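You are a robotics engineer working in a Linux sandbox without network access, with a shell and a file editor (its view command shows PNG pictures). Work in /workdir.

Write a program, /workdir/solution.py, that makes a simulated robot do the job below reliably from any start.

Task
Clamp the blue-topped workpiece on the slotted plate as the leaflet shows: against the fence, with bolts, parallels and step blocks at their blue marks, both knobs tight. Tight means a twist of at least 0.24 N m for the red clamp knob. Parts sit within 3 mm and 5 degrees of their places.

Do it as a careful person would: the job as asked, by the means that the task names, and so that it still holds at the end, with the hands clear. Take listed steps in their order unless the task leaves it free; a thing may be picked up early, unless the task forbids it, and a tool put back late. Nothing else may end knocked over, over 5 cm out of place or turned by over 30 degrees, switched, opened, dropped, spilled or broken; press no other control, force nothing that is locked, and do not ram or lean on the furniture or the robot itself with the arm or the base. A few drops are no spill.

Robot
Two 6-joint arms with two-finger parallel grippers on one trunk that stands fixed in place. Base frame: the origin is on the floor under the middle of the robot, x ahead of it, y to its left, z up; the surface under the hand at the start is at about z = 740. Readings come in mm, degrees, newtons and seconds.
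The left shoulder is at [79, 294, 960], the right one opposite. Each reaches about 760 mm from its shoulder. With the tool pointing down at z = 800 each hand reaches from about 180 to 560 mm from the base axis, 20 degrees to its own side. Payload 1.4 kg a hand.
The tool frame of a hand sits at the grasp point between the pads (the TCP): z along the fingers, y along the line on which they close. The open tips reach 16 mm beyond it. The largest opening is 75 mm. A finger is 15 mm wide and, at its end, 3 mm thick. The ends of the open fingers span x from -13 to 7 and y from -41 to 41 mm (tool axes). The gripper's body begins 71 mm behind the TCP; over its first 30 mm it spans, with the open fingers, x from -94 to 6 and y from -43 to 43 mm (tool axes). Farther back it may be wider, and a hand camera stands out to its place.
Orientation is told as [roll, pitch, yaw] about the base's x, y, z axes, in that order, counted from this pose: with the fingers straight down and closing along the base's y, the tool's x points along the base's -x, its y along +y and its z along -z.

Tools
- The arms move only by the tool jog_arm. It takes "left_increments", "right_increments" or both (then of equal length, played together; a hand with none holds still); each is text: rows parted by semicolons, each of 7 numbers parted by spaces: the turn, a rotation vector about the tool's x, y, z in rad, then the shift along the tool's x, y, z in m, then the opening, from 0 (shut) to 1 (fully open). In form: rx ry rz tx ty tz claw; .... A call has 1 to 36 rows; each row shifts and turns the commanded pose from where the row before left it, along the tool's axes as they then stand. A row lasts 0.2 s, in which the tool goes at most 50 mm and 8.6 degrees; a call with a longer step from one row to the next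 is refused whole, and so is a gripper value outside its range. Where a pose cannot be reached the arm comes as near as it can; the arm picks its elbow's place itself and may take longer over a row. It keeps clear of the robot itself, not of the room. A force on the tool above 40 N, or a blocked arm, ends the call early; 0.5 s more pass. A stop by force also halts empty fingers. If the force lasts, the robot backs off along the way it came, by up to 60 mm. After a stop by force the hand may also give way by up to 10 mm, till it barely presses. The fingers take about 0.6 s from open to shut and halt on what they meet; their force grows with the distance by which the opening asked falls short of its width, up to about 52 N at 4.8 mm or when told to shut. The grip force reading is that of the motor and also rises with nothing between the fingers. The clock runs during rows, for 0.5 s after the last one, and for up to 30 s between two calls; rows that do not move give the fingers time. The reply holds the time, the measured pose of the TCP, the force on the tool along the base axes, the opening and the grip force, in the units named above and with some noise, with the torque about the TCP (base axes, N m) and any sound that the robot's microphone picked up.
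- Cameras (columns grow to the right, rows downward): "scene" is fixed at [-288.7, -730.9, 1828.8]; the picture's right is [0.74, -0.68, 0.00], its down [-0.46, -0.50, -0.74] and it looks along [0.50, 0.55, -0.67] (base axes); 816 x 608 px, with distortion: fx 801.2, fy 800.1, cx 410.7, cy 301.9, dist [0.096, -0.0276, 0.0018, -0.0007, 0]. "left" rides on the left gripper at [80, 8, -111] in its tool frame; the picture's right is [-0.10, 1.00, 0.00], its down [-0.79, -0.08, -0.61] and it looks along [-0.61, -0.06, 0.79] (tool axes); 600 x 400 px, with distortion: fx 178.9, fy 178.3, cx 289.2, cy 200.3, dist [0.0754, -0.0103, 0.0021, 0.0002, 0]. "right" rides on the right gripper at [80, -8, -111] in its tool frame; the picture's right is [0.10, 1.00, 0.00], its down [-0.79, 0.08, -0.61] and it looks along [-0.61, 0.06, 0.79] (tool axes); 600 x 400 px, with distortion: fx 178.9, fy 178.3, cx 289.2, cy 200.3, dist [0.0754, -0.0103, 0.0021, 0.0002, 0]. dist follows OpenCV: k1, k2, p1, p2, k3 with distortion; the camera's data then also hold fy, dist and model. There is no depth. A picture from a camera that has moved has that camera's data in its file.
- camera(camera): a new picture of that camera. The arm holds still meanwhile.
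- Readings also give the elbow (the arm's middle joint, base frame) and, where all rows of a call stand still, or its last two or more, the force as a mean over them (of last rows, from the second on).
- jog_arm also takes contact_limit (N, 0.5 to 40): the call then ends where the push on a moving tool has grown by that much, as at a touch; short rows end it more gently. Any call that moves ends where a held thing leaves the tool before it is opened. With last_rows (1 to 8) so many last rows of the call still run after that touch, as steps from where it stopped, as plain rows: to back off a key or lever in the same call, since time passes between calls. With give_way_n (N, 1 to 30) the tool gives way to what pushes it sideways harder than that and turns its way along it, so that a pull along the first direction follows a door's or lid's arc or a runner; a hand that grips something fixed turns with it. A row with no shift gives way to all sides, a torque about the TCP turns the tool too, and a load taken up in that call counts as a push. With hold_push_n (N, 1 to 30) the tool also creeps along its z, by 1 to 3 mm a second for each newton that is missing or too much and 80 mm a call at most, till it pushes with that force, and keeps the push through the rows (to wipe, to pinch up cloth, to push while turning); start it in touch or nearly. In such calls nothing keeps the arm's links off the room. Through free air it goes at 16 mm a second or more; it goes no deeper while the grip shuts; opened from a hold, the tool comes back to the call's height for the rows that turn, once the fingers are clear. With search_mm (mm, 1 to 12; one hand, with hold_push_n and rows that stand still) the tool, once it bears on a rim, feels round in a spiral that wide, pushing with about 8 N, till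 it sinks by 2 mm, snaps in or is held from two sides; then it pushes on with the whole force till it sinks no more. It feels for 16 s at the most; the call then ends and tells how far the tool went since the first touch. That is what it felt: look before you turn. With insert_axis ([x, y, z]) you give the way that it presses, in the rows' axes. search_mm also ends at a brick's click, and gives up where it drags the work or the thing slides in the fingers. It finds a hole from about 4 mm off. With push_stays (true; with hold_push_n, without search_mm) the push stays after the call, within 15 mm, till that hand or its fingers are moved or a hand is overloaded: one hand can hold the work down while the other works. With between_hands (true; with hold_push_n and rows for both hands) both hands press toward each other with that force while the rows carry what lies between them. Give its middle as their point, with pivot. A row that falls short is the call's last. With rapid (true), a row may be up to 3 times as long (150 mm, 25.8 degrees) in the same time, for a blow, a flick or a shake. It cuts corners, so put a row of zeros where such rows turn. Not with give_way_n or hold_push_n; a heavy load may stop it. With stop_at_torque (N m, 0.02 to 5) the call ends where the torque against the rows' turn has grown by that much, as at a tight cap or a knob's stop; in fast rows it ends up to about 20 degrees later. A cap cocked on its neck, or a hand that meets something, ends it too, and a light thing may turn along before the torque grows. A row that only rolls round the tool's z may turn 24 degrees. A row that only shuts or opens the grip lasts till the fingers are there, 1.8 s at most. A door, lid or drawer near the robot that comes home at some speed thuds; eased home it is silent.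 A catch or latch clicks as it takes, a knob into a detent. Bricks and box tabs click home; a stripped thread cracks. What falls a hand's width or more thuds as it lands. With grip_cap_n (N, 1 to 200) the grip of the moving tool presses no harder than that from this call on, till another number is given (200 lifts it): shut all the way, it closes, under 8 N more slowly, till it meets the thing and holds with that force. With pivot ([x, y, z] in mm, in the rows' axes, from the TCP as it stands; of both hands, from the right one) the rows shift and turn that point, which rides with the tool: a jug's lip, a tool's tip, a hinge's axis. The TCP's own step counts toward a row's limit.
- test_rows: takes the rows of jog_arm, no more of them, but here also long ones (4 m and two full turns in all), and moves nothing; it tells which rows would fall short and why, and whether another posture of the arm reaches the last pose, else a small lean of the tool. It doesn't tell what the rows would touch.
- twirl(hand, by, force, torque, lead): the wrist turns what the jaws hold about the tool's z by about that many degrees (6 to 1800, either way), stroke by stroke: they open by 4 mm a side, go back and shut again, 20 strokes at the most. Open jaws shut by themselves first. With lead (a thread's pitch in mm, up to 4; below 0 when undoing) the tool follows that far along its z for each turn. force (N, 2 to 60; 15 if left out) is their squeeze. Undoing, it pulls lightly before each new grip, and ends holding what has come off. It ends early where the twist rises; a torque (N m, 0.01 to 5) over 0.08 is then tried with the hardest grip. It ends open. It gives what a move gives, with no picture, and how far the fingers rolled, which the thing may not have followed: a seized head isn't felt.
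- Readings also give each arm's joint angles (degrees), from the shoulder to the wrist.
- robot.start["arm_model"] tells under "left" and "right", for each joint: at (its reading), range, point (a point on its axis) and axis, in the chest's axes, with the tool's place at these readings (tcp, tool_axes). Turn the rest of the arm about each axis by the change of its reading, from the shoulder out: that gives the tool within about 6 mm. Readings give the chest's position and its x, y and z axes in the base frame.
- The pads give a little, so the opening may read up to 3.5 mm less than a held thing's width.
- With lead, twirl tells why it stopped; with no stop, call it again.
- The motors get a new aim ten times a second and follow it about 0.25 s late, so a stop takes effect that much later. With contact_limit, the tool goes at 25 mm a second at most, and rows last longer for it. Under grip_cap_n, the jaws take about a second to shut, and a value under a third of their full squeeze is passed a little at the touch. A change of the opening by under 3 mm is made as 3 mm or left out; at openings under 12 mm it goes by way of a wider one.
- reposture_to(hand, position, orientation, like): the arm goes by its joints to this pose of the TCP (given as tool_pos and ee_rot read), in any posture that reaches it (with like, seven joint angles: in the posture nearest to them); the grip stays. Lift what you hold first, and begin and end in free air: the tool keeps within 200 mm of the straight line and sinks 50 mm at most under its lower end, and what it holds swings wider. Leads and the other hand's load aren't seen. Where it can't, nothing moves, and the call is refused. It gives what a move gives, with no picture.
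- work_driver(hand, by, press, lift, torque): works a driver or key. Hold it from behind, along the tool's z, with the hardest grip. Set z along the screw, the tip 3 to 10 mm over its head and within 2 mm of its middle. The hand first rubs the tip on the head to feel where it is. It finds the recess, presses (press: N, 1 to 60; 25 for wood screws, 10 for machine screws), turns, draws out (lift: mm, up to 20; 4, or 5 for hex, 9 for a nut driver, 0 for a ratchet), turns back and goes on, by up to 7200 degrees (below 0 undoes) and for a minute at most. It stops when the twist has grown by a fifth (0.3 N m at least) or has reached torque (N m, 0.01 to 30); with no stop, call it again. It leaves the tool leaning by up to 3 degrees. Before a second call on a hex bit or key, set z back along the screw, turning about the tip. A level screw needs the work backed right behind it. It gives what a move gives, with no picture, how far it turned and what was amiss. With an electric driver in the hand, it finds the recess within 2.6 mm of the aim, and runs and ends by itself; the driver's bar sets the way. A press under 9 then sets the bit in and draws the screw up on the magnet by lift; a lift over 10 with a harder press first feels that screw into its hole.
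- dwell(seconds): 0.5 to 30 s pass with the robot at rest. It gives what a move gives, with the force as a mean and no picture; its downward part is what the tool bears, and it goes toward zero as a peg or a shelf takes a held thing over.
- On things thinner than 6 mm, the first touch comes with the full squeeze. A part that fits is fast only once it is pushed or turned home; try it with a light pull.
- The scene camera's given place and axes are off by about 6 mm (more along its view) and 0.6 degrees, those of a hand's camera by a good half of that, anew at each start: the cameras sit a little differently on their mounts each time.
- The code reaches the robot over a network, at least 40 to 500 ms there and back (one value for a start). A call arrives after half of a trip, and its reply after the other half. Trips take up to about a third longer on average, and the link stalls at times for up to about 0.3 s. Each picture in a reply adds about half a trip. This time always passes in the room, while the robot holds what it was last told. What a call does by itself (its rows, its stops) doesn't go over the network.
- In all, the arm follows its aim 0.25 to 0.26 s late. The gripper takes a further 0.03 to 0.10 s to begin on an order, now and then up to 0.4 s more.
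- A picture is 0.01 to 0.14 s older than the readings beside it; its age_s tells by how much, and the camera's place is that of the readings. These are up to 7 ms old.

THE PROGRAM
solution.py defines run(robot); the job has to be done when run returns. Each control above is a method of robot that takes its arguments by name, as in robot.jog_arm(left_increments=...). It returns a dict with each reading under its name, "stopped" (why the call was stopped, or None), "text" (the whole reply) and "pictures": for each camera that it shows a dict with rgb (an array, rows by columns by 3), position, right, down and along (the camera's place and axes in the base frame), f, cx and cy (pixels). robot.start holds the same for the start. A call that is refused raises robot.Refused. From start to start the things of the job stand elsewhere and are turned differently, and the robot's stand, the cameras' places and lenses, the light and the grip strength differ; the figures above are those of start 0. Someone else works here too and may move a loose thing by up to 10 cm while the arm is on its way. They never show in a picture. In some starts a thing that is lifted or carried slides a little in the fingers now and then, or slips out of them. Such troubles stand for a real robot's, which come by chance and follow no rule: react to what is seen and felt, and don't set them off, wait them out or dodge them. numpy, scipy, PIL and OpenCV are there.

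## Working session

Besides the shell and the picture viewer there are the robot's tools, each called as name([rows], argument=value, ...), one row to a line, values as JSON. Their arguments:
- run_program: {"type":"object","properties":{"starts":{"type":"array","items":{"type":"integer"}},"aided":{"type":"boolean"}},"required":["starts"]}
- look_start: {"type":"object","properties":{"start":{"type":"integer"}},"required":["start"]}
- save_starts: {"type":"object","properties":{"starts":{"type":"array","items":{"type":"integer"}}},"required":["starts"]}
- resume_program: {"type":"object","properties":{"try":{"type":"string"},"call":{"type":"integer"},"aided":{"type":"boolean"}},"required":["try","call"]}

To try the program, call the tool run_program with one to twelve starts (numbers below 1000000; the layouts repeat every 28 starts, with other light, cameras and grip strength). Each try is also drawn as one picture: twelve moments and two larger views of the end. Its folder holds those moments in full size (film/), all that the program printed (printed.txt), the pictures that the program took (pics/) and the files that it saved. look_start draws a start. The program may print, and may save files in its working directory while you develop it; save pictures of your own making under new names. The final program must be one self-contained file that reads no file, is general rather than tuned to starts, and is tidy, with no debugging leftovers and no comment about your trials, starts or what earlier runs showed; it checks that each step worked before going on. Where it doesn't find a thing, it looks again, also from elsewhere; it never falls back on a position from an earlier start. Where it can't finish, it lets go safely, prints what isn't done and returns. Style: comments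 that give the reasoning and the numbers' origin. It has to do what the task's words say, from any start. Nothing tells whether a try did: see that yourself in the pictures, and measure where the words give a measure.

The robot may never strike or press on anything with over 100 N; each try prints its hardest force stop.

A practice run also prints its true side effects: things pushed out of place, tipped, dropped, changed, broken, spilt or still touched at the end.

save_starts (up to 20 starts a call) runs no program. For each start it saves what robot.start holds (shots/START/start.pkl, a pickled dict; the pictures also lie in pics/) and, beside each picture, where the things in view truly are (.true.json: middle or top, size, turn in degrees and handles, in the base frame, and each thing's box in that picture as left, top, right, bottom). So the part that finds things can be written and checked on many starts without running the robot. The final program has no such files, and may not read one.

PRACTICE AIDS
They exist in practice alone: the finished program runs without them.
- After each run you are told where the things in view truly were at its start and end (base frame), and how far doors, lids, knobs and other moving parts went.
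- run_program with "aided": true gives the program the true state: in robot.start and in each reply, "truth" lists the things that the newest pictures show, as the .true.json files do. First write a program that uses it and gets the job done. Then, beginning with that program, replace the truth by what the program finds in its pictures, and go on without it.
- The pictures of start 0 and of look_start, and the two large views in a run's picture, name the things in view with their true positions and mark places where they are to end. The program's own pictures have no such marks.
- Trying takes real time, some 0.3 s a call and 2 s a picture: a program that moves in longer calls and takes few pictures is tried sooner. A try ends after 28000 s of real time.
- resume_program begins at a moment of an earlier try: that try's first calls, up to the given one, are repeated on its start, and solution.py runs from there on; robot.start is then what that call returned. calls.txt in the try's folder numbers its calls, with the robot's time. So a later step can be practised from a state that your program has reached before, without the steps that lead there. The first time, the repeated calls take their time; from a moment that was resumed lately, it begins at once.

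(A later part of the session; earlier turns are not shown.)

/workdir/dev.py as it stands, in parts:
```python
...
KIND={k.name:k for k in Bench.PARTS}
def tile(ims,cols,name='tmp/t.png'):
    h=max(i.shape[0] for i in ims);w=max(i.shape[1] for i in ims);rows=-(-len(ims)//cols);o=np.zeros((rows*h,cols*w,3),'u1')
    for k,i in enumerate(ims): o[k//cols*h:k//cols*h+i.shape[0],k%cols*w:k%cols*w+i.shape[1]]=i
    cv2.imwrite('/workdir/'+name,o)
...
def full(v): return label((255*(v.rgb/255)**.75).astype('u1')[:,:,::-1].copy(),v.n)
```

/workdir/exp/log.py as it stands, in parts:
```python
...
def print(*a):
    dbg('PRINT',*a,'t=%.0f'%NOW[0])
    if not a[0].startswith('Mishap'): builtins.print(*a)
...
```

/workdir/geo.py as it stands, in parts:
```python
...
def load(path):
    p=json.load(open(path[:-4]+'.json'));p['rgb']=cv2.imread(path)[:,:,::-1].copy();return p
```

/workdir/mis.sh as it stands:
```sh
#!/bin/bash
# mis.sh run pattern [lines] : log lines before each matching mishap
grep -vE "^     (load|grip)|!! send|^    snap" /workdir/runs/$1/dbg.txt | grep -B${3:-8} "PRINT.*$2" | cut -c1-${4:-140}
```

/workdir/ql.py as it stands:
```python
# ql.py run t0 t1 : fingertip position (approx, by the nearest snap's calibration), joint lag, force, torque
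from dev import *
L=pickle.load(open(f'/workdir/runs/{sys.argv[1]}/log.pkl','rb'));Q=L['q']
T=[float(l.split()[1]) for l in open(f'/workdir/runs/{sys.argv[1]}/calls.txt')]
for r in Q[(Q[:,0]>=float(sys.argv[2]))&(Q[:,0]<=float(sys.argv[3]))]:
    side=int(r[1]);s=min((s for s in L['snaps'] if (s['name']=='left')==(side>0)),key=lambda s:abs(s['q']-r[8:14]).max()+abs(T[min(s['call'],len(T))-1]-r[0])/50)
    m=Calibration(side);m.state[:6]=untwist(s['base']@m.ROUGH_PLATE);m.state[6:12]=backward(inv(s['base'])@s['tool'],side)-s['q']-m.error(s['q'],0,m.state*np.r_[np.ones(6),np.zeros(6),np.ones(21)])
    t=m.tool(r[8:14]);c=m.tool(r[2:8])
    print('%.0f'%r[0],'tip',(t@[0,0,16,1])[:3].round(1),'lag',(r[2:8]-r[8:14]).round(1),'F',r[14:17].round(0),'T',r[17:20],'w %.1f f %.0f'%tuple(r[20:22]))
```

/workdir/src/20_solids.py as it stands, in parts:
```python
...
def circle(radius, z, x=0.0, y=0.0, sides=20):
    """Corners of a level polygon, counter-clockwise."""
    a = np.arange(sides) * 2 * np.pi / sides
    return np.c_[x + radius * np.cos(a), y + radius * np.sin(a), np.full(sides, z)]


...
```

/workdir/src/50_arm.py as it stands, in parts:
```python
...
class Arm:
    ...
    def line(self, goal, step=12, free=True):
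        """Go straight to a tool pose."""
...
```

run_program(starts=[3,7,12,16,9,18,25,23], aided=true)

```text
start 3: the program ran to its end; ended at 812 s after 496 calls; force stops 0; side effects: none; picture: runs/026_start3/film.png
truly, at the start (base frame, mm): stop fence middle [531.0, -80.0, 759.0], turned 153.0 degrees; blue-topped workpiece middle [262.0, 272.0, 750.0], turned -30.0 degrees; slot bolt middle [517.0, -248.0, 787.0], turned -86.0 degrees; short parallel middle [275.0, 88.0, 748.0], turned -17.0 degrees; tall step block middle [497.0, 155.0, 762.0], turned 91.0 degrees; strap clamp middle [429.0, 250.0, 745.0], turned -95.0 degrees; thick washer middle [367.0, -257.0, 759.0], turned -86.0 degrees; slot bolt middle [521.0, -316.0, 787.0], turned -86.0 degrees; short parallel middle [353.0, 219.0, 748.0], turned -7.0 degrees; tall step block middle [645.0, 259.0, 762.0], turned -64.0 degrees; strap clamp middle [578.0, 231.0, 745.0], turned -60.0 degrees; thick washer middle [371.0, -325.0, 759.0], turned -86.0 degrees; red clamp knob middle [292.0, -193.0, 750.0], turned -67.0 degrees; red clamp knob middle [223.0, -346.0, 750.0], turned -57.0 degrees; clamping kit board middle [409.0, -289.0, 752.0], turned -86.0 degrees; bearing cap middle [330.0, -405.0, 746.0], turned 0.0 degrees
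truly, at the end (base frame, mm): stop fence middle [432.0, -10.0, 779.0], turned -90.0 degrees; blue-topped workpiece middle [262.0, 272.0, 750.0], turned -30.0 degrees; slot bolt middle [400.0, 33.0, 795.0], turned -90.0 degrees; short parallel middle [390.0, -28.0, 778.0], turned -90.0 degrees; tall step block middle [497.0, 155.0, 762.0], turned 91.0 degrees; strap clamp middle [429.0, 250.0, 745.0], turned -95.0 degrees; thick washer middle [367.0, -257.0, 759.0], turned -86.0 degrees; slot bolt middle [399.0, -53.0, 795.0], turned -90.0 degrees; short parallel middle [353.0, 219.0, 748.0], turned -7.0 degrees; tall step block middle [645.0, 259.0, 762.0], turned -64.0 degrees; strap clamp middle [578.0, 231.0, 745.0], turned -60.0 degrees; thick washer middle [371.0, -325.0, 759.0], turned -86.0 degrees; red clamp knob middle [292.0, -193.0, 750.0], turned -67.0 degrees; red clamp knob middle [223.0, -346.0, 750.0], turned -57.0 degrees; short gib strip middle [273.0, -536.0, 751.0], turned 0.0 degrees; bearing cap middle [330.0, -405.0, 746.0], turned 0.0 degrees
Stopping: a parallel could not be put in its place.
Not done: parallel not placed, parallel not placed, workpiece not placed, step block not placed, step block not placed, strap not placed, strap not placed, washer not placed, washer not placed, knob not placed, knob not placed.

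start 7: the program ran to its end; ended at 2004 s after 1277 calls; force stops 0; side effects: none; picture: runs/026_start7/film.png
truly, at the start (base frame, mm): stop fence middle [455.0, -243.0, 767.0], turned 92.0 degrees; blue-topped workpiece middle [246.0, 243.0, 750.0], turned 174.0 degrees; slot bolt middle [510.0, -238.0, 787.0], turned -90.0 degrees; short parallel middle [317.0, 170.0, 748.0], turned -45.0 degrees; tall step block middle [584.0, 229.0, 762.0], turned -43.0 degrees; strap clamp middle [341.0, 316.0, 745.0], turned 37.0 degrees; thick washer middle [360.0, -238.0, 759.0], turned -90.0 degrees; slot bolt middle [510.0, -306.0, 787.0], turned -90.0 degrees; short parallel middle [350.0, 257.0, 748.0], turned -91.0 degrees; tall step block middle [579.0, 296.0, 762.0], turned 6.0 degrees; strap clamp middle [500.0, 218.0, 745.0], turned 113.0 degrees; thick washer middle [360.0, -306.0, 759.0], turned -90.0 degrees; red clamp knob middle [254.0, -113.0, 750.0], turned 171.0 degrees; red clamp knob middle [268.0, -348.0, 750.0], turned 118.0 degrees; clamping kit board middle [400.0, -272.0, 752.0], turned -90.0 degrees; bearing cap middle [330.0, -405.0, 746.0], turned 0.0 degrees
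truly, at the end (base frame, mm): stop fence middle [432.0, -10.0, 779.0], turned 90.0 degrees; blue-topped workpiece middle [400.0, -13.0, 796.0], turned 90.0 degrees; slot bolt middle [400.0, 34.0, 796.0], turned -95.0 degrees; short parallel middle [389.0, -31.0, 778.0], turned -90.0 degrees; tall step block middle [398.0, -88.0, 792.0], turned -91.0 degrees; strap clamp middle [400.0, 45.0, 811.0], turned 88.0 degrees; thick washer middle [400.0, -51.0, 818.0], turned -74.0 degrees; slot bolt middle [400.0, -51.0, 796.0], turned -95.0 degrees; short parallel middle [389.0, 9.0, 778.0], turned -90.0 degrees; tall step block middle [400.0, 68.0, 792.0], turned 91.0 degrees; strap clamp middle [400.0, -66.0, 811.0], turned -91.0 degrees; thick washer middle [400.0, 34.0, 818.0], turned 25.0 degrees; red clamp knob middle [400.0, -51.0, 830.0], turned -96.0 degrees; red clamp knob middle [400.0, 34.0, 830.0], turned -91.0 degrees; short gib strip middle [273.0, -536.0, 751.0], turned 0.0 degrees; long gib strip middle [323.0, -548.0, 751.0], turned 0.0 degrees
The workpiece is clamped.

start 12: the program ran to its end; ended at 3550 s after 1950 calls; force stops 0; side effects: none; picture: runs/026_start12/film.png
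truly, at the start (base frame, mm): stop fence middle [568.0, -364.0, 755.0], turned -96.0 degrees; blue-topped workpiece middle [362.0, 228.0, 750.0], turned -158.0 degrees; slot bolt middle [610.0, -288.0, 787.0], turned -90.0 degrees; short parallel middle [398.0, 134.0, 748.0], turned 131.0 degrees; tall step block middle [623.0, -27.0, 762.0], turned 97.0 degrees; strap clamp middle [501.0, 152.0, 745.0], turned 168.0 degrees; thick washer middle [460.0, -288.0, 759.0], turned -90.0 degrees; slot bolt middle [610.0, -356.0, 787.0], turned -90.0 degrees; short parallel middle [621.0, 98.0, 748.0], turned -75.0 degrees; tall step block middle [674.0, 197.0, 762.0], turned 140.0 degrees; strap clamp middle [602.0, 207.0, 745.0], turned -94.0 degrees; red clamp knob middle [402.0, -221.0, 750.0], turned -112.0 degrees; red clamp knob middle [361.0, -462.0, 750.0], turned 50.0 degrees; float bowl middle [260.0, 615.0, 766.0], turned 0.0 degrees; red sealing washer middle [330.0, 615.0, 758.0], turned 0.0 degrees; clamping kit board middle [500.0, -322.0, 752.0], turned -90.0 degrees
truly, at the end (base frame, mm): stop fence middle [532.0, -60.0, 779.0], turned -90.0 degrees; blue-topped workpiece middle [500.0, -62.0, 796.0], turned -90.0 degrees; slot bolt middle [500.0, -18.0, 796.0], turned -95.0 degrees; short parallel middle [489.0, -40.0, 778.0], turned 90.0 degrees; tall step block middle [502.0, -138.0, 792.0], turned -90.0 degrees; strap clamp middle [500.0, -114.0, 811.0], turned -91.0 degrees; thick washer middle [500.0, -101.0, 818.0], turned -99.0 degrees; slot bolt middle [500.0, -101.0, 796.0], turned -95.0 degrees; short parallel middle [489.0, -80.0, 778.0], turned -89.0 degrees; tall step block middle [501.0, 18.0, 792.0], turned 90.0 degrees; strap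 clamp middle [499.0, -3.0, 811.0], turned 92.0 degrees; thick washer middle [499.0, -18.0, 818.0], turned 4.0 degrees; red clamp knob middle [500.0, -101.0, 830.0], turned 89.0 degrees; red clamp knob middle [500.0, -18.0, 830.0], turned -85.0 degrees; float bowl middle [260.0, 615.0, 766.0], turned 0.0 degrees; short gib strip middle [373.0, -586.0, 751.0], turned 0.0 degrees
The workpiece is clamped.

start 16: the program ran to its end; ended at 3123 s after 1663 calls; force stops 0; side effects: none; picture: runs/026_start16/film.png
truly, at the start (base frame, mm): stop fence middle [524.0, -359.0, 759.0], turned 150.0 degrees; blue-topped workpiece middle [347.0, 264.0, 750.0], turned -87.0 degrees; slot bolt middle [604.0, -225.0, 787.0], turned -95.0 degrees; short parallel middle [388.0, 133.0, 748.0], turned -66.0 degrees; tall step block middle [617.0, 113.0, 762.0], turned 107.0 degrees; strap clamp middle [542.0, 223.0, 745.0], turned -90.0 degrees; thick washer middle [455.0, -211.0, 759.0], turned -95.0 degrees; slot bolt middle [599.0, -292.0, 787.0], turned -95.0 degrees; short parallel middle [454.0, 231.0, 748.0], turned -92.0 degrees; tall step block middle [711.0, 261.0, 762.0], turned 53.0 degrees; strap clamp middle [603.0, 226.0, 745.0], turned -88.0 degrees; thick washer middle [449.0, -279.0, 759.0], turned -95.0 degrees; red clamp knob middle [409.0, -225.0, 758.0], turned 113.0 degrees; red clamp knob middle [349.0, -413.0, 752.0], turned -19.0 degrees; float bowl middle [260.0, 665.0, 766.0], turned 0.0 degrees; red sealing washer middle [330.0, 665.0, 758.0], turned 0.0 degrees
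truly, at the end (base frame, mm): stop fence middle [532.0, -10.0, 779.0], turned 90.0 degrees; blue-topped workpiece middle [500.0, -11.0, 796.0], turned -90.0 degrees; slot bolt middle [500.0, 33.0, 796.0], turned -95.0 degrees; short parallel middle [488.0, -31.0, 778.0], turned -90.0 degrees; tall step block middle [499.0, -88.0, 792.0], turned -90.0 degrees; strap clamp middle [500.0, -66.0, 811.0], turned -89.0 degrees; thick washer middle [499.0, -54.0, 818.0], turned -110.0 degrees; slot bolt middle [500.0, -53.0, 796.0], turned -95.0 degrees; short parallel middle [489.0, 10.0, 778.0], turned -90.0 degrees; tall step block middle [499.0, 69.0, 792.0], turned 89.0 degrees; strap clamp middle [500.0, 45.0, 811.0], turned 90.0 degrees; thick washer middle [500.0, 33.0, 818.0], turned -72.0 degrees; red clamp knob middle [500.0, -53.0, 830.0], turned -32.0 degrees; red clamp knob middle [500.0, 32.0, 830.0], turned 52.0 degrees; bearing cap middle [378.0, -439.0, 746.0], turned -33.0 degrees; short gib strip middle [373.0, -536.0, 751.0], turned 0.0 degrees
The workpiece is clamped.

start 9: the program ran to its end; ended at 3649 s after 1999 calls; force stops 2, the hardest at 40 N; side effects: none; picture: runs/026_start9/film.png
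truly, at the start (base frame, mm): stop fence middle [572.0, -158.0, 763.0], turned -94.0 degrees; blue-topped workpiece middle [356.0, 236.0, 750.0], turned 45.0 degrees; slot bolt middle [627.0, -173.0, 787.0], turned -86.0 degrees; short parallel middle [368.0, 141.0, 748.0], turned -33.0 degrees; tall step block middle [637.0, 155.0, 762.0], turned 150.0 degrees; strap clamp middle [532.0, 274.0, 745.0], turned -86.0 degrees; thick washer middle [477.0, -183.0, 759.0], turned -86.0 degrees; slot bolt middle [632.0, -241.0, 787.0], turned -86.0 degrees; short parallel middle [451.0, 246.0, 748.0], turned -83.0 degrees; tall step block middle [760.0, 321.0, 762.0], turned 55.0 degrees; strap clamp middle [612.0, 255.0, 745.0], turned 137.0 degrees; thick washer middle [482.0, -251.0, 759.0], turned -86.0 degrees; red clamp knob middle [351.0, -57.0, 750.0], turned -36.0 degrees; red clamp knob middle [327.0, -211.0, 750.0], turned 135.0 degrees; short gib strip middle [373.0, -486.0, 751.0], turned 0.0 degrees; long gib strip middle [423.0, -498.0, 751.0], turned 0.0 degrees
truly, at the end (base frame, mm): stop fence middle [532.0, 40.0, 779.0], turned -91.0 degrees; blue-topped workpiece middle [500.0, 39.0, 796.0], turned -91.0 degrees; slot bolt middle [500.0, 85.0, 796.0], turned -95.0 degrees; short parallel middle [489.0, 20.0, 778.0], turned -90.0 degrees; tall step block middle [500.0, -39.0, 792.0], turned -90.0 degrees; strap clamp middle [500.0, -13.0, 811.0], turned -89.0 degrees; thick washer middle [500.0, -1.0, 818.0], turned -28.0 degrees; slot bolt middle [500.0, -1.0, 796.0], turned -95.0 degrees; short parallel middle [488.0, 60.0, 778.0], turned -90.0 degrees; tall step block middle [501.0, 119.0, 792.0], turned 89.0 degrees; strap clamp middle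 [500.0, 97.0, 811.0], turned 91.0 degrees; thick washer middle [500.0, 84.0, 818.0], turned -107.0 degrees; red clamp knob middle [500.0, -1.0, 830.0], turned 11.0 degrees; red clamp knob middle [500.0, 85.0, 830.0], turned 42.0 degrees; short gib strip middle [373.0, -486.0, 751.0], turned 0.0 degrees; long gib strip middle [423.0, -498.0, 751.0], turned 0.0 degrees
The workpiece is clamped.

start 18: the program ran to its end; ended at 2280 s after 1582 calls; force stops 0; side effects: none; picture: runs/026_start18/film.png
truly, at the start (base frame, mm): stop fence middle [515.0, -393.0, 769.0], turned -91.0 degrees; blue-topped workpiece middle [316.0, 221.0, 750.0], turned -37.0 degrees; slot bolt middle [591.0, -360.0, 787.0], turned -91.0 degrees; short parallel middle [384.0, 103.0, 748.0], turned 28.0 degrees; tall step block middle [573.0, -9.0, 762.0], turned 156.0 degrees; strap clamp middle [464.0, 223.0, 745.0], turned -104.0 degrees; slot bolt middle [589.0, -428.0, 787.0], turned -91.0 degrees; short parallel middle [461.0, 142.0, 748.0], turned -128.0 degrees; tall step block middle [631.0, 195.0, 762.0], turned 28.0 degrees; strap clamp middle [533.0, 113.0, 745.0], turned -117.0 degrees; thick washer middle [439.0, -425.0, 759.0], turned -91.0 degrees; red clamp knob middle [313.0, -251.0, 750.0], turned 174.0 degrees; red clamp knob middle [319.0, -445.0, 753.0], turned -101.0 degrees; red sealing washer middle [280.0, 565.0, 758.0], turned 0.0 degrees; knurled bowl nut middle [335.0, 565.0, 755.0], turned 0.0 degrees; float bowl middle [210.0, 565.0, 766.0], turned 0.0 degrees
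truly, at the end (base frame, mm): stop fence middle [482.0, -110.0, 779.0], turned -90.0 degrees; blue-topped workpiece middle [450.0, -110.0, 796.0], turned -90.0 degrees; slot bolt middle [450.0, -65.0, 796.0], turned -95.0 degrees; short parallel middle [438.0, -130.0, 778.0], turned -90.0 degrees; tall step block middle [450.0, -189.0, 792.0], turned -91.0 degrees; strap clamp middle [450.0, -56.0, 811.0], turned 89.0 degrees; thick washer middle [451.0, -153.0, 818.0], turned 80.0 degrees; slot bolt middle [450.0, -152.0, 796.0], turned -95.0 degrees; short parallel middle [440.0, -90.0, 778.0], turned -90.0 degrees; tall step block middle [452.0, -33.0, 792.0], turned 90.0 degrees; strap clamp middle [450.0, -165.0, 811.0], turned -90.0 degrees; thick washer middle [450.0, -65.0, 818.0], turned -69.0 degrees; red clamp knob middle [450.0, -152.0, 830.0], turned 133.0 degrees; red clamp knob middle [450.0, -66.0, 830.0], turned 62.0 degrees; float bowl middle [210.0, 565.0, 766.0], turned 0.0 degrees; red sealing washer middle [280.0, 565.0, 758.0], turned 0.0 degrees
The workpiece is clamped.

start 25: the program ran to its end; ended at 768 s after 425 calls; force stops 0; side effects: none; picture: runs/026_start25/film.png
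truly, at the start (base frame, mm): stop fence middle [649.0, -379.0, 761.0], turned 136.0 degrees; blue-topped workpiece middle [386.0, 238.0, 750.0], turned 173.0 degrees; slot bolt middle [685.0, -319.0, 787.0], turned -88.0 degrees; short parallel middle [354.0, 42.0, 748.0], turned 159.0 degrees; tall step block middle [643.0, -61.0, 762.0], turned -21.0 degrees; strap clamp middle [522.0, 152.0, 745.0], turned -18.0 degrees; thick washer middle [535.0, -326.0, 759.0], turned -88.0 degrees; slot bolt middle [688.0, -387.0, 787.0], turned -88.0 degrees; short parallel middle [476.0, 239.0, 748.0], turned 176.0 degrees; tall step block middle [651.0, 169.0, 762.0], turned -34.0 degrees; strap clamp middle [582.0, 232.0, 745.0], turned -83.0 degrees; thick washer middle [538.0, -394.0, 759.0], turned -88.0 degrees; red clamp knob middle [382.0, -233.0, 750.0], turned -144.0 degrees; red clamp knob middle [391.0, -292.0, 750.0], turned 7.0 degrees; bearing cap middle [430.0, -455.0, 746.0], turned 0.0 degrees; bearing cap middle [525.0, -455.0, 746.0], turned 0.0 degrees
truly, at the end (base frame, mm): stop fence middle [532.0, -60.0, 779.0], turned 90.0 degrees; blue-topped workpiece middle [386.0, 238.0, 750.0], turned 173.0 degrees; slot bolt middle [499.0, -17.0, 795.0], turned -90.0 degrees; short parallel middle [490.0, -80.0, 778.0], turned 90.0 degrees; tall step block middle [643.0, -61.0, 762.0], turned -21.0 degrees; strap clamp middle [522.0, 152.0, 745.0], turned -18.0 degrees; thick washer middle [526.0, -323.0, 759.0], turned -88.0 degrees; slot bolt middle [499.0, -103.0, 795.0], turned -90.0 degrees; short parallel middle [486.0, -39.0, 778.0], turned -90.0 degrees; tall step block middle [651.0, 169.0, 762.0], turned -34.0 degrees; strap clamp middle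 [582.0, 232.0, 745.0], turned -83.0 degrees; thick washer middle [529.0, -391.0, 759.0], turned -88.0 degrees; red clamp knob middle [382.0, -233.0, 750.0], turned -144.0 degrees; red clamp knob middle [391.0, -292.0, 750.0], turned 7.0 degrees; carburetor parts board middle [315.0, 615.0, 752.0], turned 0.0 degrees; short gib strip middle [373.0, -586.0, 751.0], turned 0.0 degrees
Stopping: a parallel could not be put in its place.
Not done: parallel not placed, workpiece not placed, step block not placed, step block not placed, strap not placed, strap not placed, washer not placed, washer not placed, knob not placed, knob not placed.

start 23: the program ran to its end; ended at 2546 s after 1832 calls; force stops 0; side effects: none; picture: runs/026_start23/film.png
truly, at the start (base frame, mm): stop fence middle [541.0, -319.0, 767.0], turned 58.0 degrees; blue-topped workpiece middle [371.0, 113.0, 750.0], turned -60.0 degrees; slot bolt middle [587.0, -322.0, 787.0], turned -92.0 degrees; short parallel middle [450.0, 141.0, 748.0], turned -174.0 degrees; tall step block middle [597.0, 48.0, 762.0], turned -109.0 degrees; strap clamp middle [502.0, 130.0, 745.0], turned -87.0 degrees; thick washer middle [437.0, -317.0, 759.0], turned -92.0 degrees; slot bolt middle [584.0, -390.0, 787.0], turned -92.0 degrees; short parallel middle [304.0, 174.0, 748.0], turned 12.0 degrees; tall step block middle [715.0, 158.0, 762.0], turned 72.0 degrees; strap clamp middle [570.0, 171.0, 745.0], turned -65.0 degrees; thick washer middle [434.0, -385.0, 759.0], turned -92.0 degrees; red clamp knob middle [288.0, -298.0, 750.0], turned 132.0 degrees; red clamp knob middle [300.0, -482.0, 750.0], turned -12.0 degrees; red sealing washer middle [280.0, 565.0, 758.0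], turned 0.0 degrees; knurled bowl nut middle [335.0, 565.0, 755.0], turned 0.0 degrees
truly, at the end (base frame, mm): stop fence middle [482.0, -110.0, 779.0], turned 89.0 degrees; blue-topped workpiece middle [450.0, -111.0, 796.0], turned 89.0 degrees; slot bolt middle [450.0, -66.0, 796.0], turned -95.0 degrees; short parallel middle [439.0, -130.0, 778.0], turned 91.0 degrees; tall step block middle [451.0, -188.0, 792.0], turned -89.0 degrees; strap clamp middle [450.0, -164.0, 811.0], turned -90.0 degrees; thick washer middle [450.0, -152.0, 818.0], turned 60.0 degrees; slot bolt middle [450.0, -152.0, 796.0], turned -95.0 degrees; short parallel middle [440.0, -91.0, 778.0], turned -90.0 degrees; tall step block middle [450.0, -33.0, 792.0], turned 89.0 degrees; strap clamp middle [451.0, -55.0, 811.0], turned 89.0 degrees; thick washer middle [450.0, -65.0, 818.0], turned 129.0 degrees; red clamp knob middle [450.0, -152.0, 830.0], turned 0.0 degrees; red clamp knob middle [450.0, -66.0, 830.0], turned 138.0 degrees; bearing cap middle [380.0, -505.0, 746.0], turned 0.0 degrees; short gib strip middle [323.0, -636.0, 751.0], turned 0.0 degrees
The workpiece is clamped.
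```

```bash
cd /workdir
for s in 3 25 7 12 16 9 18 23; do echo == $s $(grep DONE runs/026_start$s/dbg.txt | tail -1 | grep -o "cpu.*"); grep -E "^PRINT" runs/026_start$s/dbg.txt | sed 's/PRINT Mishap: //' | sed 's/; the com.*t=/ t=/'| cut -c1-120; done
```

```text
== 3 cpu 51
a bolt met something before it was down. t=168
a parallel is 2.6 mm off its place. t=625
a parallel is not where it was expected. t=675
neither arm has a way to take a parallel as it is needed. t=684
a parallel is not where it was expected. t=716
the fingers missed a parallel. t=759
neither arm has a way to take a parallel as it is needed. t=799
PRINT Stopping: a parallel could not be put in its place. t=799
PRINT Not done: parallel not placed, parallel not placed, workpiece not placed, step block not placed, step block not pl
== 25 cpu 57
a parallel is 2.4 mm off its place. t=578
neither arm has a way to take a parallel as it is needed. t=614
the fingers missed a parallel. t=668
neither arm has a way to take a parallel as it is needed. t=712
the fingers missed a parallel. t=743
neither arm has a way to take a parallel as it is needed. t=756
PRINT Stopping: a parallel could not be put in its place. t=756
PRINT Not done: parallel not placed, workpiece not placed, step block not placed, step block not placed, strap not place
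== 7 cpu 98
a workpiece met something before it was down. t=488
a knob is 2.4 mm off its place. t=1487
a knob is 2.6 mm off its place. t=1522
a knob is 2.4 mm off its place. t=1555
PRINT The workpiece is clamped. t=2004
== 12 cpu 181
the right arm was stopped (stopped in row 8 (right hand): the held thing left the tool t=639
a parallel is 2.1 mm off its place. t=708
the right arm was stopped (stopped in row 9 (right hand): the held thing left the tool t=854
the right arm was stopped (stopped in row 8 (right hand): the held thing left the tool t=897
a step block is 2.7 mm off its place. t=1091
a step block met something before it was down. t=1160
a step block is 7.8 mm off its place. t=1253
a step block is 2.9 mm off its place. t=1366
the left arm was stopped (stopped in row 8 (left hand): the held thing left the tool t=1498
a strap does not go all the way down. t=1634
the left arm was stopped (stopped in row 8 (left hand): the held thing left the tool t=1812
the right arm was stopped (stopped in row 19 (right hand): the held thing left the tool t=1938
the left arm was stopped (stopped in row 10 (left hand): the held thing left the tool t=2009
a strap met something before it was down. t=2164
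a strap met something before it was down. t=2268
PRINT The workpiece is clamped. t=3550
== 16 cpu 122
a bolt met something before it was down. t=217
a bolt met something before it was down. t=473
a bolt met something before it was down. t=571
a parallel met something before it was down. t=822
a parallel met something before it was down. t=906
a step block met something before it was down. t=1236
the left arm fell short of its aim. t=1393
PRINT The workpiece is clamped. t=3122
== 9 cpu 149
a bolt met something before it was down. t=381
a parallel is 2.1 mm off its place. t=952
a parallel is 2.1 mm off its place. t=968
a workpiece is 3.0 mm off its place. t=1114
the left arm was stopped (stopped in row 6 (left hand): the force on the tool passed its limit at 40 N (the readings are
the left arm was stopped (stopped in row 7 (left hand): the force on the tool passed its limit at 40 N (the readings are
a step block is not where it was expected. t=1391
a step block is 3.3 mm off its place. t=1480
a strap is 2.1 mm off its place. t=1793
a strap met something before it was down. t=1900
a strap met something before it was down. t=1996
a strap met something before it was down. t=2089
a knob is 2.0 mm off its place. t=3053
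a knob is 2.0 mm off its place. t=3096
PRINT The workpiece is clamped. t=3649
== 18 cpu 114
a bolt met something before it was down. t=279
a step block does not sit in the fingers as it should. t=691
a step block is 1.9 mm off its place. t=868
a strap met something before it was down. t=1132
the fingers did not get down round a knob. t=1897
PRINT The workpiece is clamped. t=2280
== 23 cpu 128
a bolt met something before it was down. t=235
a parallel is not where it was expected. t=455
a parallel met something before it was down. t=524
a step block is 2.3 mm off its place. t=846
a step block has slid too far in the fingers. t=885
the left arm fell short of its aim. t=961
the right arm was stopped (stopped in row 5 (right hand): the held thing left the tool t=1213
a strap is 2.1 mm off its place. t=1318
PRINT The workpiece is clamped. t=2546
```

```bash
cd /workdir && for s in 3 16 9 18 23; do echo == $s; ./mis.sh 026_start$s "bolt met something" 7 130; done
```

```text
== 3
   see_load  (3.4 -113.9 -8.6 yaw -90.1 tilt 0.8) err [-1.1 -2.1  3.4] yaw 2 T3
     settle 7 [-0.39 -0.01 -0.51 -0.01 -0.05 -0.96] ()
   see_load  (3.0 -113.8 -8.9 yaw -88.9 tilt 0.6) err [-0.4 -2.   4.1] yaw 2 T3
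     settle 2 [-0.12 -0.   -0.4  -0.01 -0.11 -0.28] ()
   see_load  (2.5 -113.7 -9.0 yaw -89.6 tilt 0.5) err [-0.8 -1.9  4. ] yaw 1 T3
     settle 0 [-0.35  0.05 -0.2   0.07 -0.15 -0.35] ()
  approach ->3.1 (1.3 -114.3 -10.4 yaw -89.7 tilt 0.1) F [-2.2, -1.9, 3.5]
PRINT Mishap: a bolt met something before it was down. t=168
== 16
   see_load  (1.1 -114.1 -9.1 yaw -90.6 tilt 0.9) err [-1.1 -0.6  0.9] yaw -1 T1
     settle 7 [ 0.18  0.11 -0.61 -0.43 -0.2   0.44] ()
   see_load  (1.2 -113.9 -8.6 yaw -90.4 tilt 0.9) err [-0.1 -0.5  0.4] yaw -0 T1
     settle 2 [-0.01  0.05 -0.51 -0.39 -0.21  0.28] ()
   see_load  (1.1 -114.1 -8.5 yaw -90.2 tilt 0.8) err [-0.1 -0.6  0.5] yaw -0 T1
     settle 1 [-0.22 -0.05 -0.63 -0.41 -0.18  0.28] ()
  approach ->4.1 (3.5 -113.5 -9.4 yaw -89.9 tilt 0.9) F [-1.2, -0.9, 1.8]
PRINT Mishap: a bolt met something before it was down. t=217
--
   see_load  (1.7 -113.7 -8.1 yaw 89.4 tilt 1.2) err [ 0.3 -0.3  0.9] yaw 5 T1
     settle 2 [-0.63 -0.27 -0.94 -0.56  0.09  0.21] ()
   see_load  (2.2 -113.3 -7.9 yaw 89.8 tilt 1.2) err [-0.2  0.   1.1] yaw 5 T1
     settle 2 [-0.83 -0.25 -1.5  -0.49  0.12 -0.22] ()
   see_load  (2.4 -113.7 -7.5 yaw 90.3 tilt 1.1) err [-0.  -0.2  0.5] yaw 5 T1
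     settle 0 [-0.72 -0.38 -1.65 -0.58  0.22 -0.26] ()
  approach ->3.8 (1.3 -114.3 -9.7 yaw 90.2 tilt 0.6) F [-2.3, -1.0, 0.0]
PRINT Mishap: a bolt met something before it was down. t=473
--
   see_load  (2.8 -113.9 -6.7 yaw -90.4 tilt 1.0) err [-0.8 -0.3 -0.7] yaw -5 T3
     settle 7 [ 0.03 -0.49  0.92 -0.4  -0.18 -0.1 ] ()
   see_load  (1.0 -113.3 -10.6 yaw -89.8 tilt 0.8) err [-0.2 -0.8 -0.6] yaw -6 T4
     settle 6 [-0.02  0.12  0.69 -0.21 -0.17 -0.57] ()
   see_load  (1.3 -114.2 -10.0 yaw -89.4 tilt 0.6) err [-0.9 -0.6 -0. ] yaw -5 T4
     settle 0 [ 0.41  0.13  0.84 -0.32 -0.16 -0.61] ()
  approach ->2.9 (1.8 -114.3 -10.6 yaw -89.2 tilt 0.5) F [-1.4, 0.1, 1.4]
PRINT Mishap: a bolt met something before it was down. t=571
== 9
   see_load  (0.1 -114.0 -11.0 yaw 89.7 tilt 0.4) err [ 0.8  0.  -0. ] yaw -1 T1
     settle 4 [0.72 0.37 1.28 0.5  0.3  0.33] ()
   see_load  (1.1 -114.8 -10.7 yaw 89.4 tilt 0.8) err [ 0.6 -0.7 -0.7] yaw -1 T1
     settle 7 [0.18 0.02 0.04 0.35 0.58 1.31] ()
   see_load  (2.1 -114.6 -9.3 yaw 88.5 tilt 1.1) err [ 1.3 -0.6 -0.4] yaw -1 T1
     settle 5 [ 0.04 -0.25 -0.21  0.63  0.59 -0.5 ] ()
  approach ->3.1 (1.0 -113.8 -10.4 yaw 90.7 tilt 1.1) F [-1.3, -0.4, 1.1]
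PRINT Mishap: a bolt met something before it was down. t=381
== 18
   see_load  (2.5 -114.1 -9.4 yaw 89.0 tilt 1.1) err [ 1.  -0.8 -0.4] yaw -1 T1
     settle 4 [ 0.11  0.16 -0.05 -0.52  0.14  0.25] ()
   see_load  (2.9 -114.4 -9.2 yaw 89.8 tilt 1.0) err [ 1.4  0.2 -0.2] yaw -0 T1
     settle 7 [ 0.49 -0.23  0.21 -0.49  0.07 -0.3 ] ()
   see_load  (2.7 -114.3 -9.4 yaw 90.4 tilt 0.9) err [ 1.2  0.3 -0.4] yaw -1 T1
     settle 7 [ 1.26  0.33  0.28 -0.35 -0.12 -0.36] ()
  approach ->2.8 (0.2 -114.7 -10.7 yaw 90.5 tilt 0.6) F [-0.2, 0.3, 1.0]
PRINT Mishap: a bolt met something before it was down. t=279
== 23
   see_load  (2.0 -119.2 -11.0 yaw 89.5 tilt 0.4) err [ 0.7 -0.1  0. ] yaw -0
     settle 7 [ 0.36 -0.58 -0.45 -0.78 -0.13 -1.11] ()
   see_load  (1.6 -113.4 -8.7 yaw 91.3 tilt 1.1) err [ 1.2 -0.   0.3] yaw -1 T1
     settle 5 [-0.06  0.17 -0.42 -0.72  0.02  0.34] ()
   see_load  (2.2 -114.6 -8.8 yaw 89.8 tilt 1.1) err [ 0.7 -0.1  0.2] yaw -0 T1
     settle 0 [ 0.03  0.2  -0.4  -0.7   0.1   0.23] ()
  approach ->3.3 (0.8 -114.8 -10.2 yaw 89.5 tilt 0.8) F [1.0, 0.4, 1.4]
PRINT Mishap: a bolt met something before it was down. t=235
```

```bash
cd /workdir && export OMP_NUM_THREADS=1; python ql.py 026_start16 211 217 | cut -c1-110; echo; python ql.py 026_start16 468 473| cut -c1-110; echo;  python ql.py 026_start9 375 381| cut -c1-110; echo; python ql.py 026_start18 274 279| cut -c1-110; echo; python ql.py 026_start23 229 235| cut -c1-110
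```

```text
211 tip [  -0.6 -113.1    6.3] lag [ 0.   0.1 -0.4 -0.5 -0.1 -0.5] F [-2. -1.  0.] T [0.01 0.01 0.  ] w 6.6 f 
213 tip [  -0.3 -113.6    6.2] lag [ 0.1  0.1 -0.3 -0.5 -0.2 -0.3] F [-2. -0.  0.] T [-0.02  0.03 -0.1 ] w 6.6
215 tip [  -0.1 -113.5    6.3] lag [ 0.1  0.2 -0.3 -0.7 -0.2 -0.5] F [-2. -0.  0.] T [ 0.    0.05 -0.09] w 6.6

469 tip [   1.4 -113.5   13.8] lag [ 0.1 -0.1 -0.3 -0.1 -0.   0. ] F [-4. -2. -1.] T [ 0.02 -0.01 -0.04] w 6.6
470 tip [   1.1 -113.5   13.7] lag [ 0.2  0.  -0.3  0.5 -0.   0.5] F [-3. -1. -1.] T [ 0.01 -0.01  0.04] w 6.6

376 tip [   2.1 -115.4   13.3] lag [-0.1 -0.2  0.   0.  -0.2 -0.6] F [-1. -0. -1.] T [-0.02 -0.04 -0.03] w 6.5
377 tip [   2.1 -115.5   13.1] lag [-0.1 -0.3  0.   0.1  0.4 -0.4] F [ 0.  0. -1.] T [ 0.05  0.03 -0.03] w 6.5
378 tip [   2.1 -115.6   13.1] lag [-0.1 -0.3  0.   0.   0.4 -0.5] F [ 0.  1. -1.] T [ 0.1   0.04 -0.03] w 6.5
381 tip [   1.9 -116.3   11.6] lag [-0.   0.5  0.   0.1  0.3 -0.3] F [-1. -0.  1.] T [-0.01  0.02 -0.02] w 6.5

274 tip [   1.3 -113.7   12.2] lag [-0.   0.2  0.2 -0.1 -0.2  0.2] F [ 0. -1.  0.] T [-0.03  0.01  0.02] w 6.5
275 tip [   1.3 -113.7   12.2] lag [-0.   0.2  0.2  0.1 -0.2  0.2] F [-0. -1. -0.] T [-0.02 -0.01  0.03] w 6.5
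276 tip [   1.  -113.8   12. ] lag [ 0.   0.2  0.1  0.2 -0.1  0.1] F [ 0. -1. -1.] T [-0.03  0.01 -0.01] w 6.5
277 tip [  -0.9 -114.1   11.7] lag [-0.   0.1  0.2 -0.2 -0.1 -0.3] F [-2.  0.  0.] T [ 0.01 -0.08 -0.02] w 6.5
279 tip [  -1.6 -114.1   10.3] lag [-0.   0.9  0.1 -0.1 -0.1 -0.2] F [-0.  0.  1.] T [-0.02  0.03 -0.02] w 6.5

229 tip [   3.2 -113.4   13.1] lag [-0.1 -0.3  0.4 -0.5  0.3  0.1] F [ 1. -0. -0.] T [-0.04  0.06  0.03] w 6.7
230 tip [   1.6 -113.9   12.8] lag [-0.1 -0.3  0.4 -0.1  0.3 -0.1] F [-1. -0.  0.] T [ 0.02 -0.06  0.04] w 6.7
231 tip [   1.6 -114.    12.8] lag [-0.1 -0.3  0.4 -0.1  0.5  0.4] F [-0.  0.  0.] T [ 0.07 -0.02  0.01] w 6.7
232 tip [   1.7 -114.    12.9] lag [-0.1 -0.2  0.4 -0.1  0.3  0.2] F [-1. -0.  0.] T [ 0.04 -0.04  0.08] w 6.7
233 tip [   1.9 -113.7   13. ] lag [-0.1 -0.2  0.4 -0.1  0.3  0.2] F [ 1.  0. -0.] T [0.   0.03 0.03] w 6.7 f 
```

```bash
cd /workdir && for s in 7 12 16 9 18 23; do echo == $s; ./mis.sh 026_start$s "\(parallel\|block\|strap\|workpiece\) met something" 3 130; done
```

```text
== 7
   see_load  (-1.2 -1.3 20.1 yaw -90.5 tilt 0.8) err [-0.3  0.6  0.1] yaw 0
     settle 0 [ 0.44  0.08  0.2  -0.93  0.17  0.53] ()
  approach ->2.5 (-0.9 -1.7 18.5 yaw -90.5 tilt 0.7) F [0.5, -0.3, 0.2]
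PRINT Mishap: a workpiece met something before it was down. t=488
== 12
   see_load  (2.4 77.0 5.1 yaw 90.1 tilt 0.6) err [ 0.1 -1.  -0.4] yaw 0 T1
     settle 1 [-0.31  0.04  0.13 -0.18  0.12 -0.21] ()
  approach ->2.4 (0.4 78.1 2.4 yaw 90.2 tilt 0.3) F [1.0, -1.4, -1.7]
PRINT Mishap: a step block met something before it was down. t=1160
--
   see_load  (1.3 55.3 39.9 yaw 90.5 tilt 0.6) err [ 0.3  0.2 -0.1] yaw 0
     settle 0 [-0.14  0.23  0.37 -0.18  0.09 -0.45] ()
  approach ->2.5 (1.4 55.4 38.5 yaw 90.6 tilt 0.7) F [0.5, -1.3, 0.0]
PRINT Mishap: a strap met something before it was down. t=2164
--
   see_load  (1.5 55.4 39.9 yaw 90.1 tilt 0.9) err [ 0.4 -0.6 -1.1] yaw 0 T1
     settle 0 [-0.17  0.06  0.36 -0.65 -0.14 -0.06] ()
  approach ->3.7 (0.0 55.4 39.7 yaw 90.2 tilt 0.7) F [-3.2, -1.4, 0.0]
PRINT Mishap: a strap met something before it was down. t=2268
== 16
   see_load  (-10.4 -18.8 4.8 yaw 90.2 tilt 0.6) err [-0.4  0.2 -0.2] yaw 0
     settle 0 [-0.02 -0.26 -0.46  0.25  0.16 -0.16] ()
  approach ->3.3 (-10.5 -19.6 3.3 yaw 90.1 tilt 0.5) F [-2.7, -1.9, 1.1]
PRINT Mishap: a parallel met something before it was down. t=822
--
   see_load  (-10.5 -19.6 3.8 yaw 89.8 tilt 0.6) err [-0.6  0.4 -0.2] yaw -0
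     settle 0 [0.18 0.6  0.49 0.38 0.17 0.16] ()
  approach ->2.4 (-10.3 -19.6 2.4 yaw 89.8 tilt 0.5) F [-2.1, -0.6, 0.5]
PRINT Mishap: a parallel met something before it was down. t=906
--
   see_load  (1.0 -77.2 3.9 yaw -89.8 tilt 0.4) err [-0.1  0.8  0.4] yaw 0 T1
     settle 0 [ 0.45 -0.22  0.41  0.26 -0.05 -0.17] ()
  approach ->2.7 (4.6 -76.5 2.7 yaw -89.9 tilt 1.1) F [-0.9, -0.7, -0.9]
PRINT Mishap: a step block met something before it was down. t=1236
== 9
   see_load  (3.4 54.6 42.5 yaw 89.8 tilt 0.9) err [ 0.3 -1.3 -1.5] yaw -0 T1
     settle 2 [-0.48  0.2  -0.95  0.32  0.07 -0.29] ()
  approach ->2.9 (1.2 54.9 38.9 yaw 90.2 tilt 0.5) F [-1.5, 0.2, 0.5]
PRINT Mishap: a strap met something before it was down. t=1900
--
   see_load  (2.2 55.2 41.0 yaw 90.1 tilt 1.2) err [ 0.1 -0.8 -2. ] yaw 0 T1
     settle 0 [-0.63 -0.13 -0.74 -0.72  0.59 -0.06] ()
  approach ->3.8 (1.3 56.0 39.8 yaw 90.1 tilt 1.1) F [-3.1, 1.5, 0.3]
PRINT Mishap: a strap met something before it was down. t=1996
--
   see_load  (1.8 54.7 40.1 yaw 89.9 tilt 0.9) err [-0.3 -0.4 -0.9] yaw -0 T1
     settle 0 [-0.33  0.43  0.18 -0.6   0.34  0.13] ()
  approach ->2.5 (1.5 55.5 38.5 yaw 90.0 tilt 0.9) F [-7.1, 3.2, -1.7]
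PRINT Mishap: a strap met something before it was down. t=2089
== 18
   see_load  (1.6 52.7 40.3 yaw 89.8 tilt 0.9) err [ 0.5 -0.2 -0.7] yaw -0 T1
     settle 0 [-0.1   0.05  0.03  0.55 -0.12  0.15] ()
  approach ->3.5 (2.2 51.7 39.5 yaw 89.6 tilt 1.1) F [-3.7, 2.6, -1.2]
PRINT Mishap: a strap met something before it was down. t=1132
== 23
   see_load  (-10.9 -21.5 5.3 yaw 89.8 tilt 1.1) err [0.  0.6 0.3] yaw -0 T1
     settle 0 [-0.02  0.31 -0.99  0.41  0.53  0.2 ] ()
  approach ->2.6 (-11.4 -19.7 2.6 yaw 89.7 tilt 0.7) F [-3.1, 2.7, 1.2]
PRINT Mishap: a parallel met something before it was down. t=524
```

```bash
cd /workdir && export OMP_NUM_THREADS=1 && python -c "import matplotlib; print(matplotlib.__version__)"; cat > tmp/a2.py <<'E'
import pickle,glob,numpy as np,cv2
np.set_printoptions(precision=2,suppress=True,linewidth=200)
R=[];BIG=[]
for f in sorted(glob.glob('runs/02[56]_*/log.pkl')):
    Q=pickle.load(open(f,'rb'))['q']
    for a,b in zip(Q,Q[1:]):
        if a[1]!=b[1]: continue
        d=b[2:8]-a[2:8]
        if abs(d).max()>1e-6 and abs(d).max()<2.5 and b[10]>50: R.append(np.r_[d,b[2:8]-a[8:14],b[8:14]-a[8:14],b[2:8]-b[8:14],b[20],b[0]-a[0]])
        if abs(d).max()>5: BIG.append(np.r_[d,b[2:8]-b[8:14],b[20]])
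R=np.array(R);BIG=np.array(BIG);print(R.shape,BIG.shape)
im=np.full((2*420,3*520,3),255,'u1')
for j in range(6):
    ox,oy=j%3*520+260,j//3*420+210
    for g in np.arange(-2,2.1,.5):
        cv2.line(im,(int(ox+g*120),oy-200),(int(ox+g*120),oy+200),(220,220,220) if g else (0,0,0));
        if abs(g)<1.6: cv2.line(im,(ox-250,int(oy-g*120)),(ox+250,int(oy-g*120)),(220,220,220) if g else (0,0,0))
    for r in R:
        x,y=r[6+j],r[12+j]
        if abs(x)<2.1 and abs(y)<1.7: cv2.circle(im,(int(ox+x*120),int(oy-y*120)),1,(0,0,255) if abs(r[j])>1e-6 else (255,0,0),-1)
    cv2.putText(im,'j%d'%(j+1),(ox-240,oy-180),0,.7,(0,0,0),2)
cv2.imwrite('tmp/t.png',im)
E
python - < tmp/a2.py
```

```text
(4794, 26) (3382, 13)Traceback (most recent call last):
  File "<string>", line 1, in <module>
    import matplotlib; print(matplotlib.__version__)
    ^^^^^^^^^^^^^^^^^
ModuleNotFoundError: No module named 'matplotlib'
```

View /workdir/tmp/t.png

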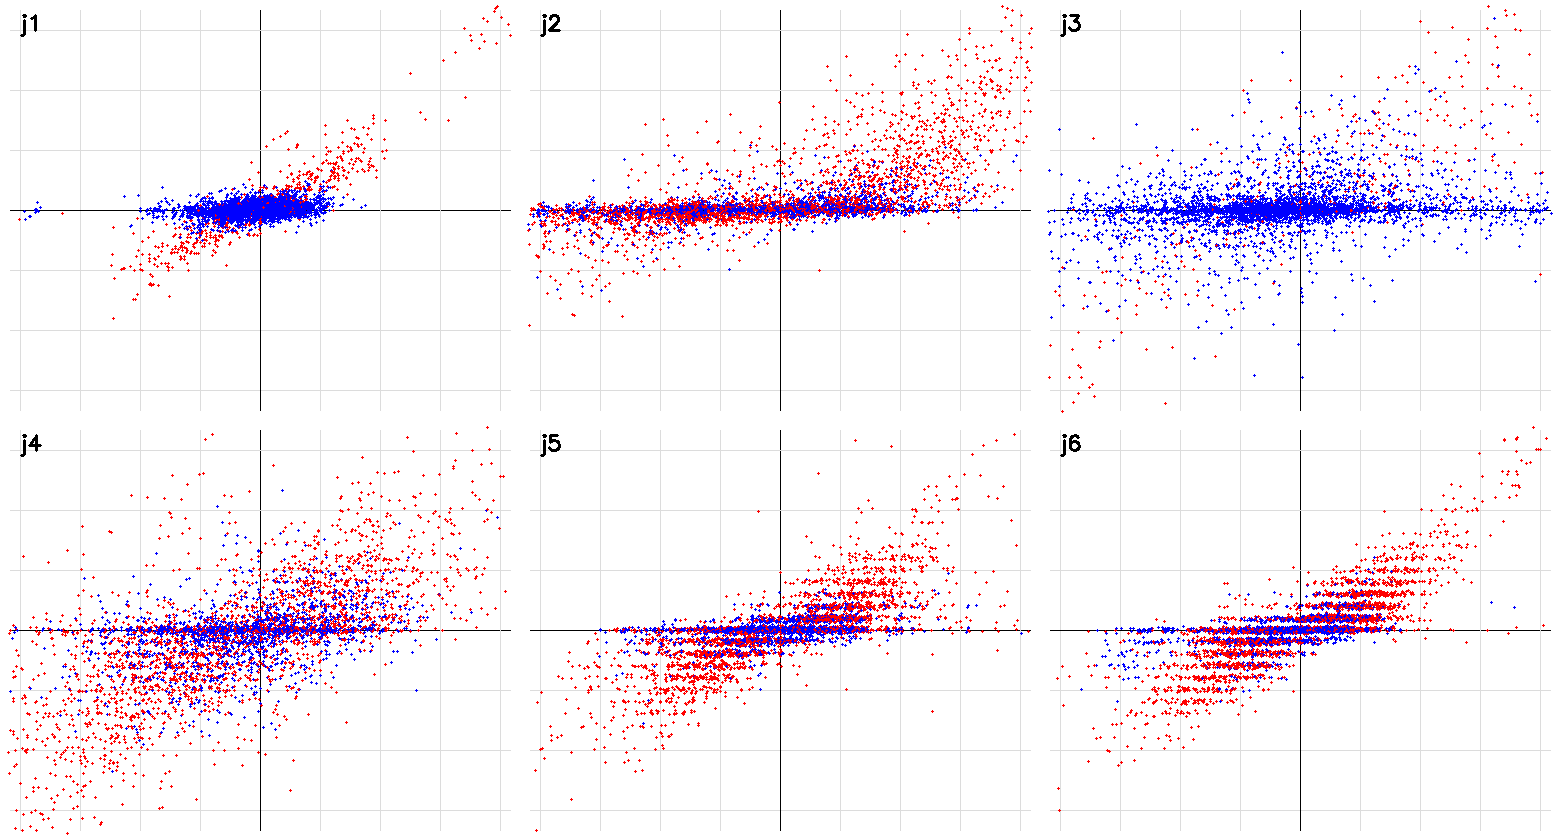

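```bash
cd /workdir && for s in 3 25; do echo == $s; grep -vE "^     (load|grip|sight)|!! send|^    snap|sightings" runs/026_start$s/dbg.txt | awk '/STEP parallel 1/{p=1}p' | cut -c1-135 | head -42; done
```

```text
== 3
== 25
STEP parallel 1
  inspect parallel (-23.1 298.9 -29.9 yaw -3.8 tilt 0.1) err [ 0.9 -0.1  0.1] yaw 0 cpu 59
 pick parallel left cost 3.7 w 10 tilt 22 q [  2.  46.  91.  44.  68. -94.] hold [ -18.   -0.   31. -115. -115.   23.] to (-11.7 20.0 0
   track parallel (-23.4 299.5 -29.9 yaw -3.6 tilt 0.1) moved [-0.3  0.6  0.  -0.  -0.   0.2] err [0.6 0.5 0.1] yaw 0
   track parallel (-23.1 299.9 -29.8 yaw -3.5 tilt 0.1) moved [ 0.3  0.4  0.  -0.   0.   0.1] err [0.9 0.9 0.2] yaw 1
     settle 0 [-0.37 -0.5  -0.46  0.15  0.2   0.29] ()
     settle 2 [ 0.85 -0.07  0.68  0.27  0.05 -0.13] ()
   see_load  (-27.9 299.1 20.9 yaw -3.3 tilt 0.8) err [0.2 0.1 0.9] yaw -0 T1
   see_load  (-20.9 20.3 37.4 yaw 90.1 tilt 0.8) err [ 0.2  0.3 -0.6] yaw 0 T1
   see_load  (-13.9 19.0 3.6 yaw 89.5 tilt 0.2) err [ 1.1 -0.  -0.4] yaw -0
     settle 7 [ 0.1   0.08  0.44  0.11 -0.01 -0.05] ()
   see_load  (-11.3 19.1 3.8 yaw 90.1 tilt 0.6) err [ 0.6  0.2 -0.2] yaw 0
     settle 0 [ 0.71 -0.19  0.51  0.17 -0.05 -0.09] ()
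  approach ->0.8 (-12.7 20.5 0.8 yaw 90.1 tilt 0.2) F [0.2, -0.2, 0.6]
   track parallel (-14.0 20.9 -0.0 yaw 89.8 tilt 0.0) moved [ 0.4  1.3 -0.  -0.  -0.  -0.2] err [ 0.  -0.1 -0. ] yaw -0
  review parallel (-13.9 20.8 -0.2 yaw 90.3 tilt 0.1) err [ 0.1 -0.2 -0.2] yaw 0
PRINT Mishap: a parallel is 2.4 mm off its place. t=578
  inspect parallel None  cpu 62
  inspect parallel (43.3 -49.4 5.0 yaw 164.8 tilt 90.1) err [ 61.3 -29.4  -3. ] yaw 69 cpu 65
  inspect parallel (51.8 -51.7 -2.4 yaw 172.3 tilt 90.1) err [ 69.8 -31.7 -10.4] yaw 69 cpu 66
PRINT Mishap: neither arm has a way to take a parallel as it is needed. t=614
  inspect parallel None  cpu 71
  inspect parallel (45.8 50.3 3.7 yaw 0.1 tilt 0.0) err [59.9 29.3  3.7] yaw -90 cpu 75
 pick parallel left cost 5.3 w 10 tilt 37 q [ 25.  67.  46.  48.  56. -60.] hold [  -2.   -0.   24.  106. -106.  -36.] to (-11.7 20.0 0
   track parallel (48.0 50.2 3.8 yaw -0.4 tilt 0.0) moved [ 2.1 -0.2  0.1 -0.   0.  -0.6] err [62.  29.2  3.8] yaw 90
   track parallel (48.0 50.1 3.9 yaw -0.4 tilt 0.0) moved [-0.  -0.   0.1 -0.  -0.   0. ] err [62.  29.1  3.9] yaw 90
     settle 1 [-0.91 -0.59  0.12  0.01 -0.02  0.15] ()
     settle 0 [-0.71 -0.7  -0.33  0.2   0.06 -0.18] ()
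PRINT Mishap: the fingers missed a parallel. t=668
  inspect parallel None  cpu 76
  inspect parallel (52.4 -12.8 -3.0 yaw -161.6 tilt 90.0) err [ 70.4   7.2 -11. ] yaw -69 cpu 80
PRINT Mishap: neither arm has a way to take a parallel as it is needed. t=712
  inspect parallel (49.1 -31.8 5.0 yaw -171.1 tilt 90.1) err [ 67.1 -11.8  -3. ] yaw -69 cpu 84
 pick parallel right cost 12.1 w 16 tilt 45 q [ 3. 69. 60. 48. 42. 94.] hold [  7.   8.  26.  85.  35. -35.] to (-131.9 64.0 5.0 yaw -1
   track parallel (52.4 -33.2 5.0 yaw -173.3 tilt 90.1) moved [-0.  -1.5  3.3  0.2  0.   0. ] err [ 70.4 -13.3  -3. ] yaw 69
   track parallel (52.9 -34.3 5.1 yaw -173.7 tilt 90.1) moved [-0.1 -1.   0.5 -0.2 -0.   0. ] err [ 70.9 -14.2  -2.9] yaw -69
     settle 0 [ 0.77  1.11  1.64  0.3  -0.39  0.38] ()
     settle 2 [-0.49  0.38 -0.49 -0.12  0.22 -0.22] ()
PRINT Mishap: the fingers missed a parallel. t=743
  inspect parallel (52.5 -53.7 -2.9 yaw 166.9 tilt 90.1) err [ 70.5 -33.7 -10.9] yaw -69 cpu 89
PRINT Mishap: neither arm has a way to take a parallel as it is needed. t=756
PRINT Stopping: a parallel could not be put in its place. t=756
```

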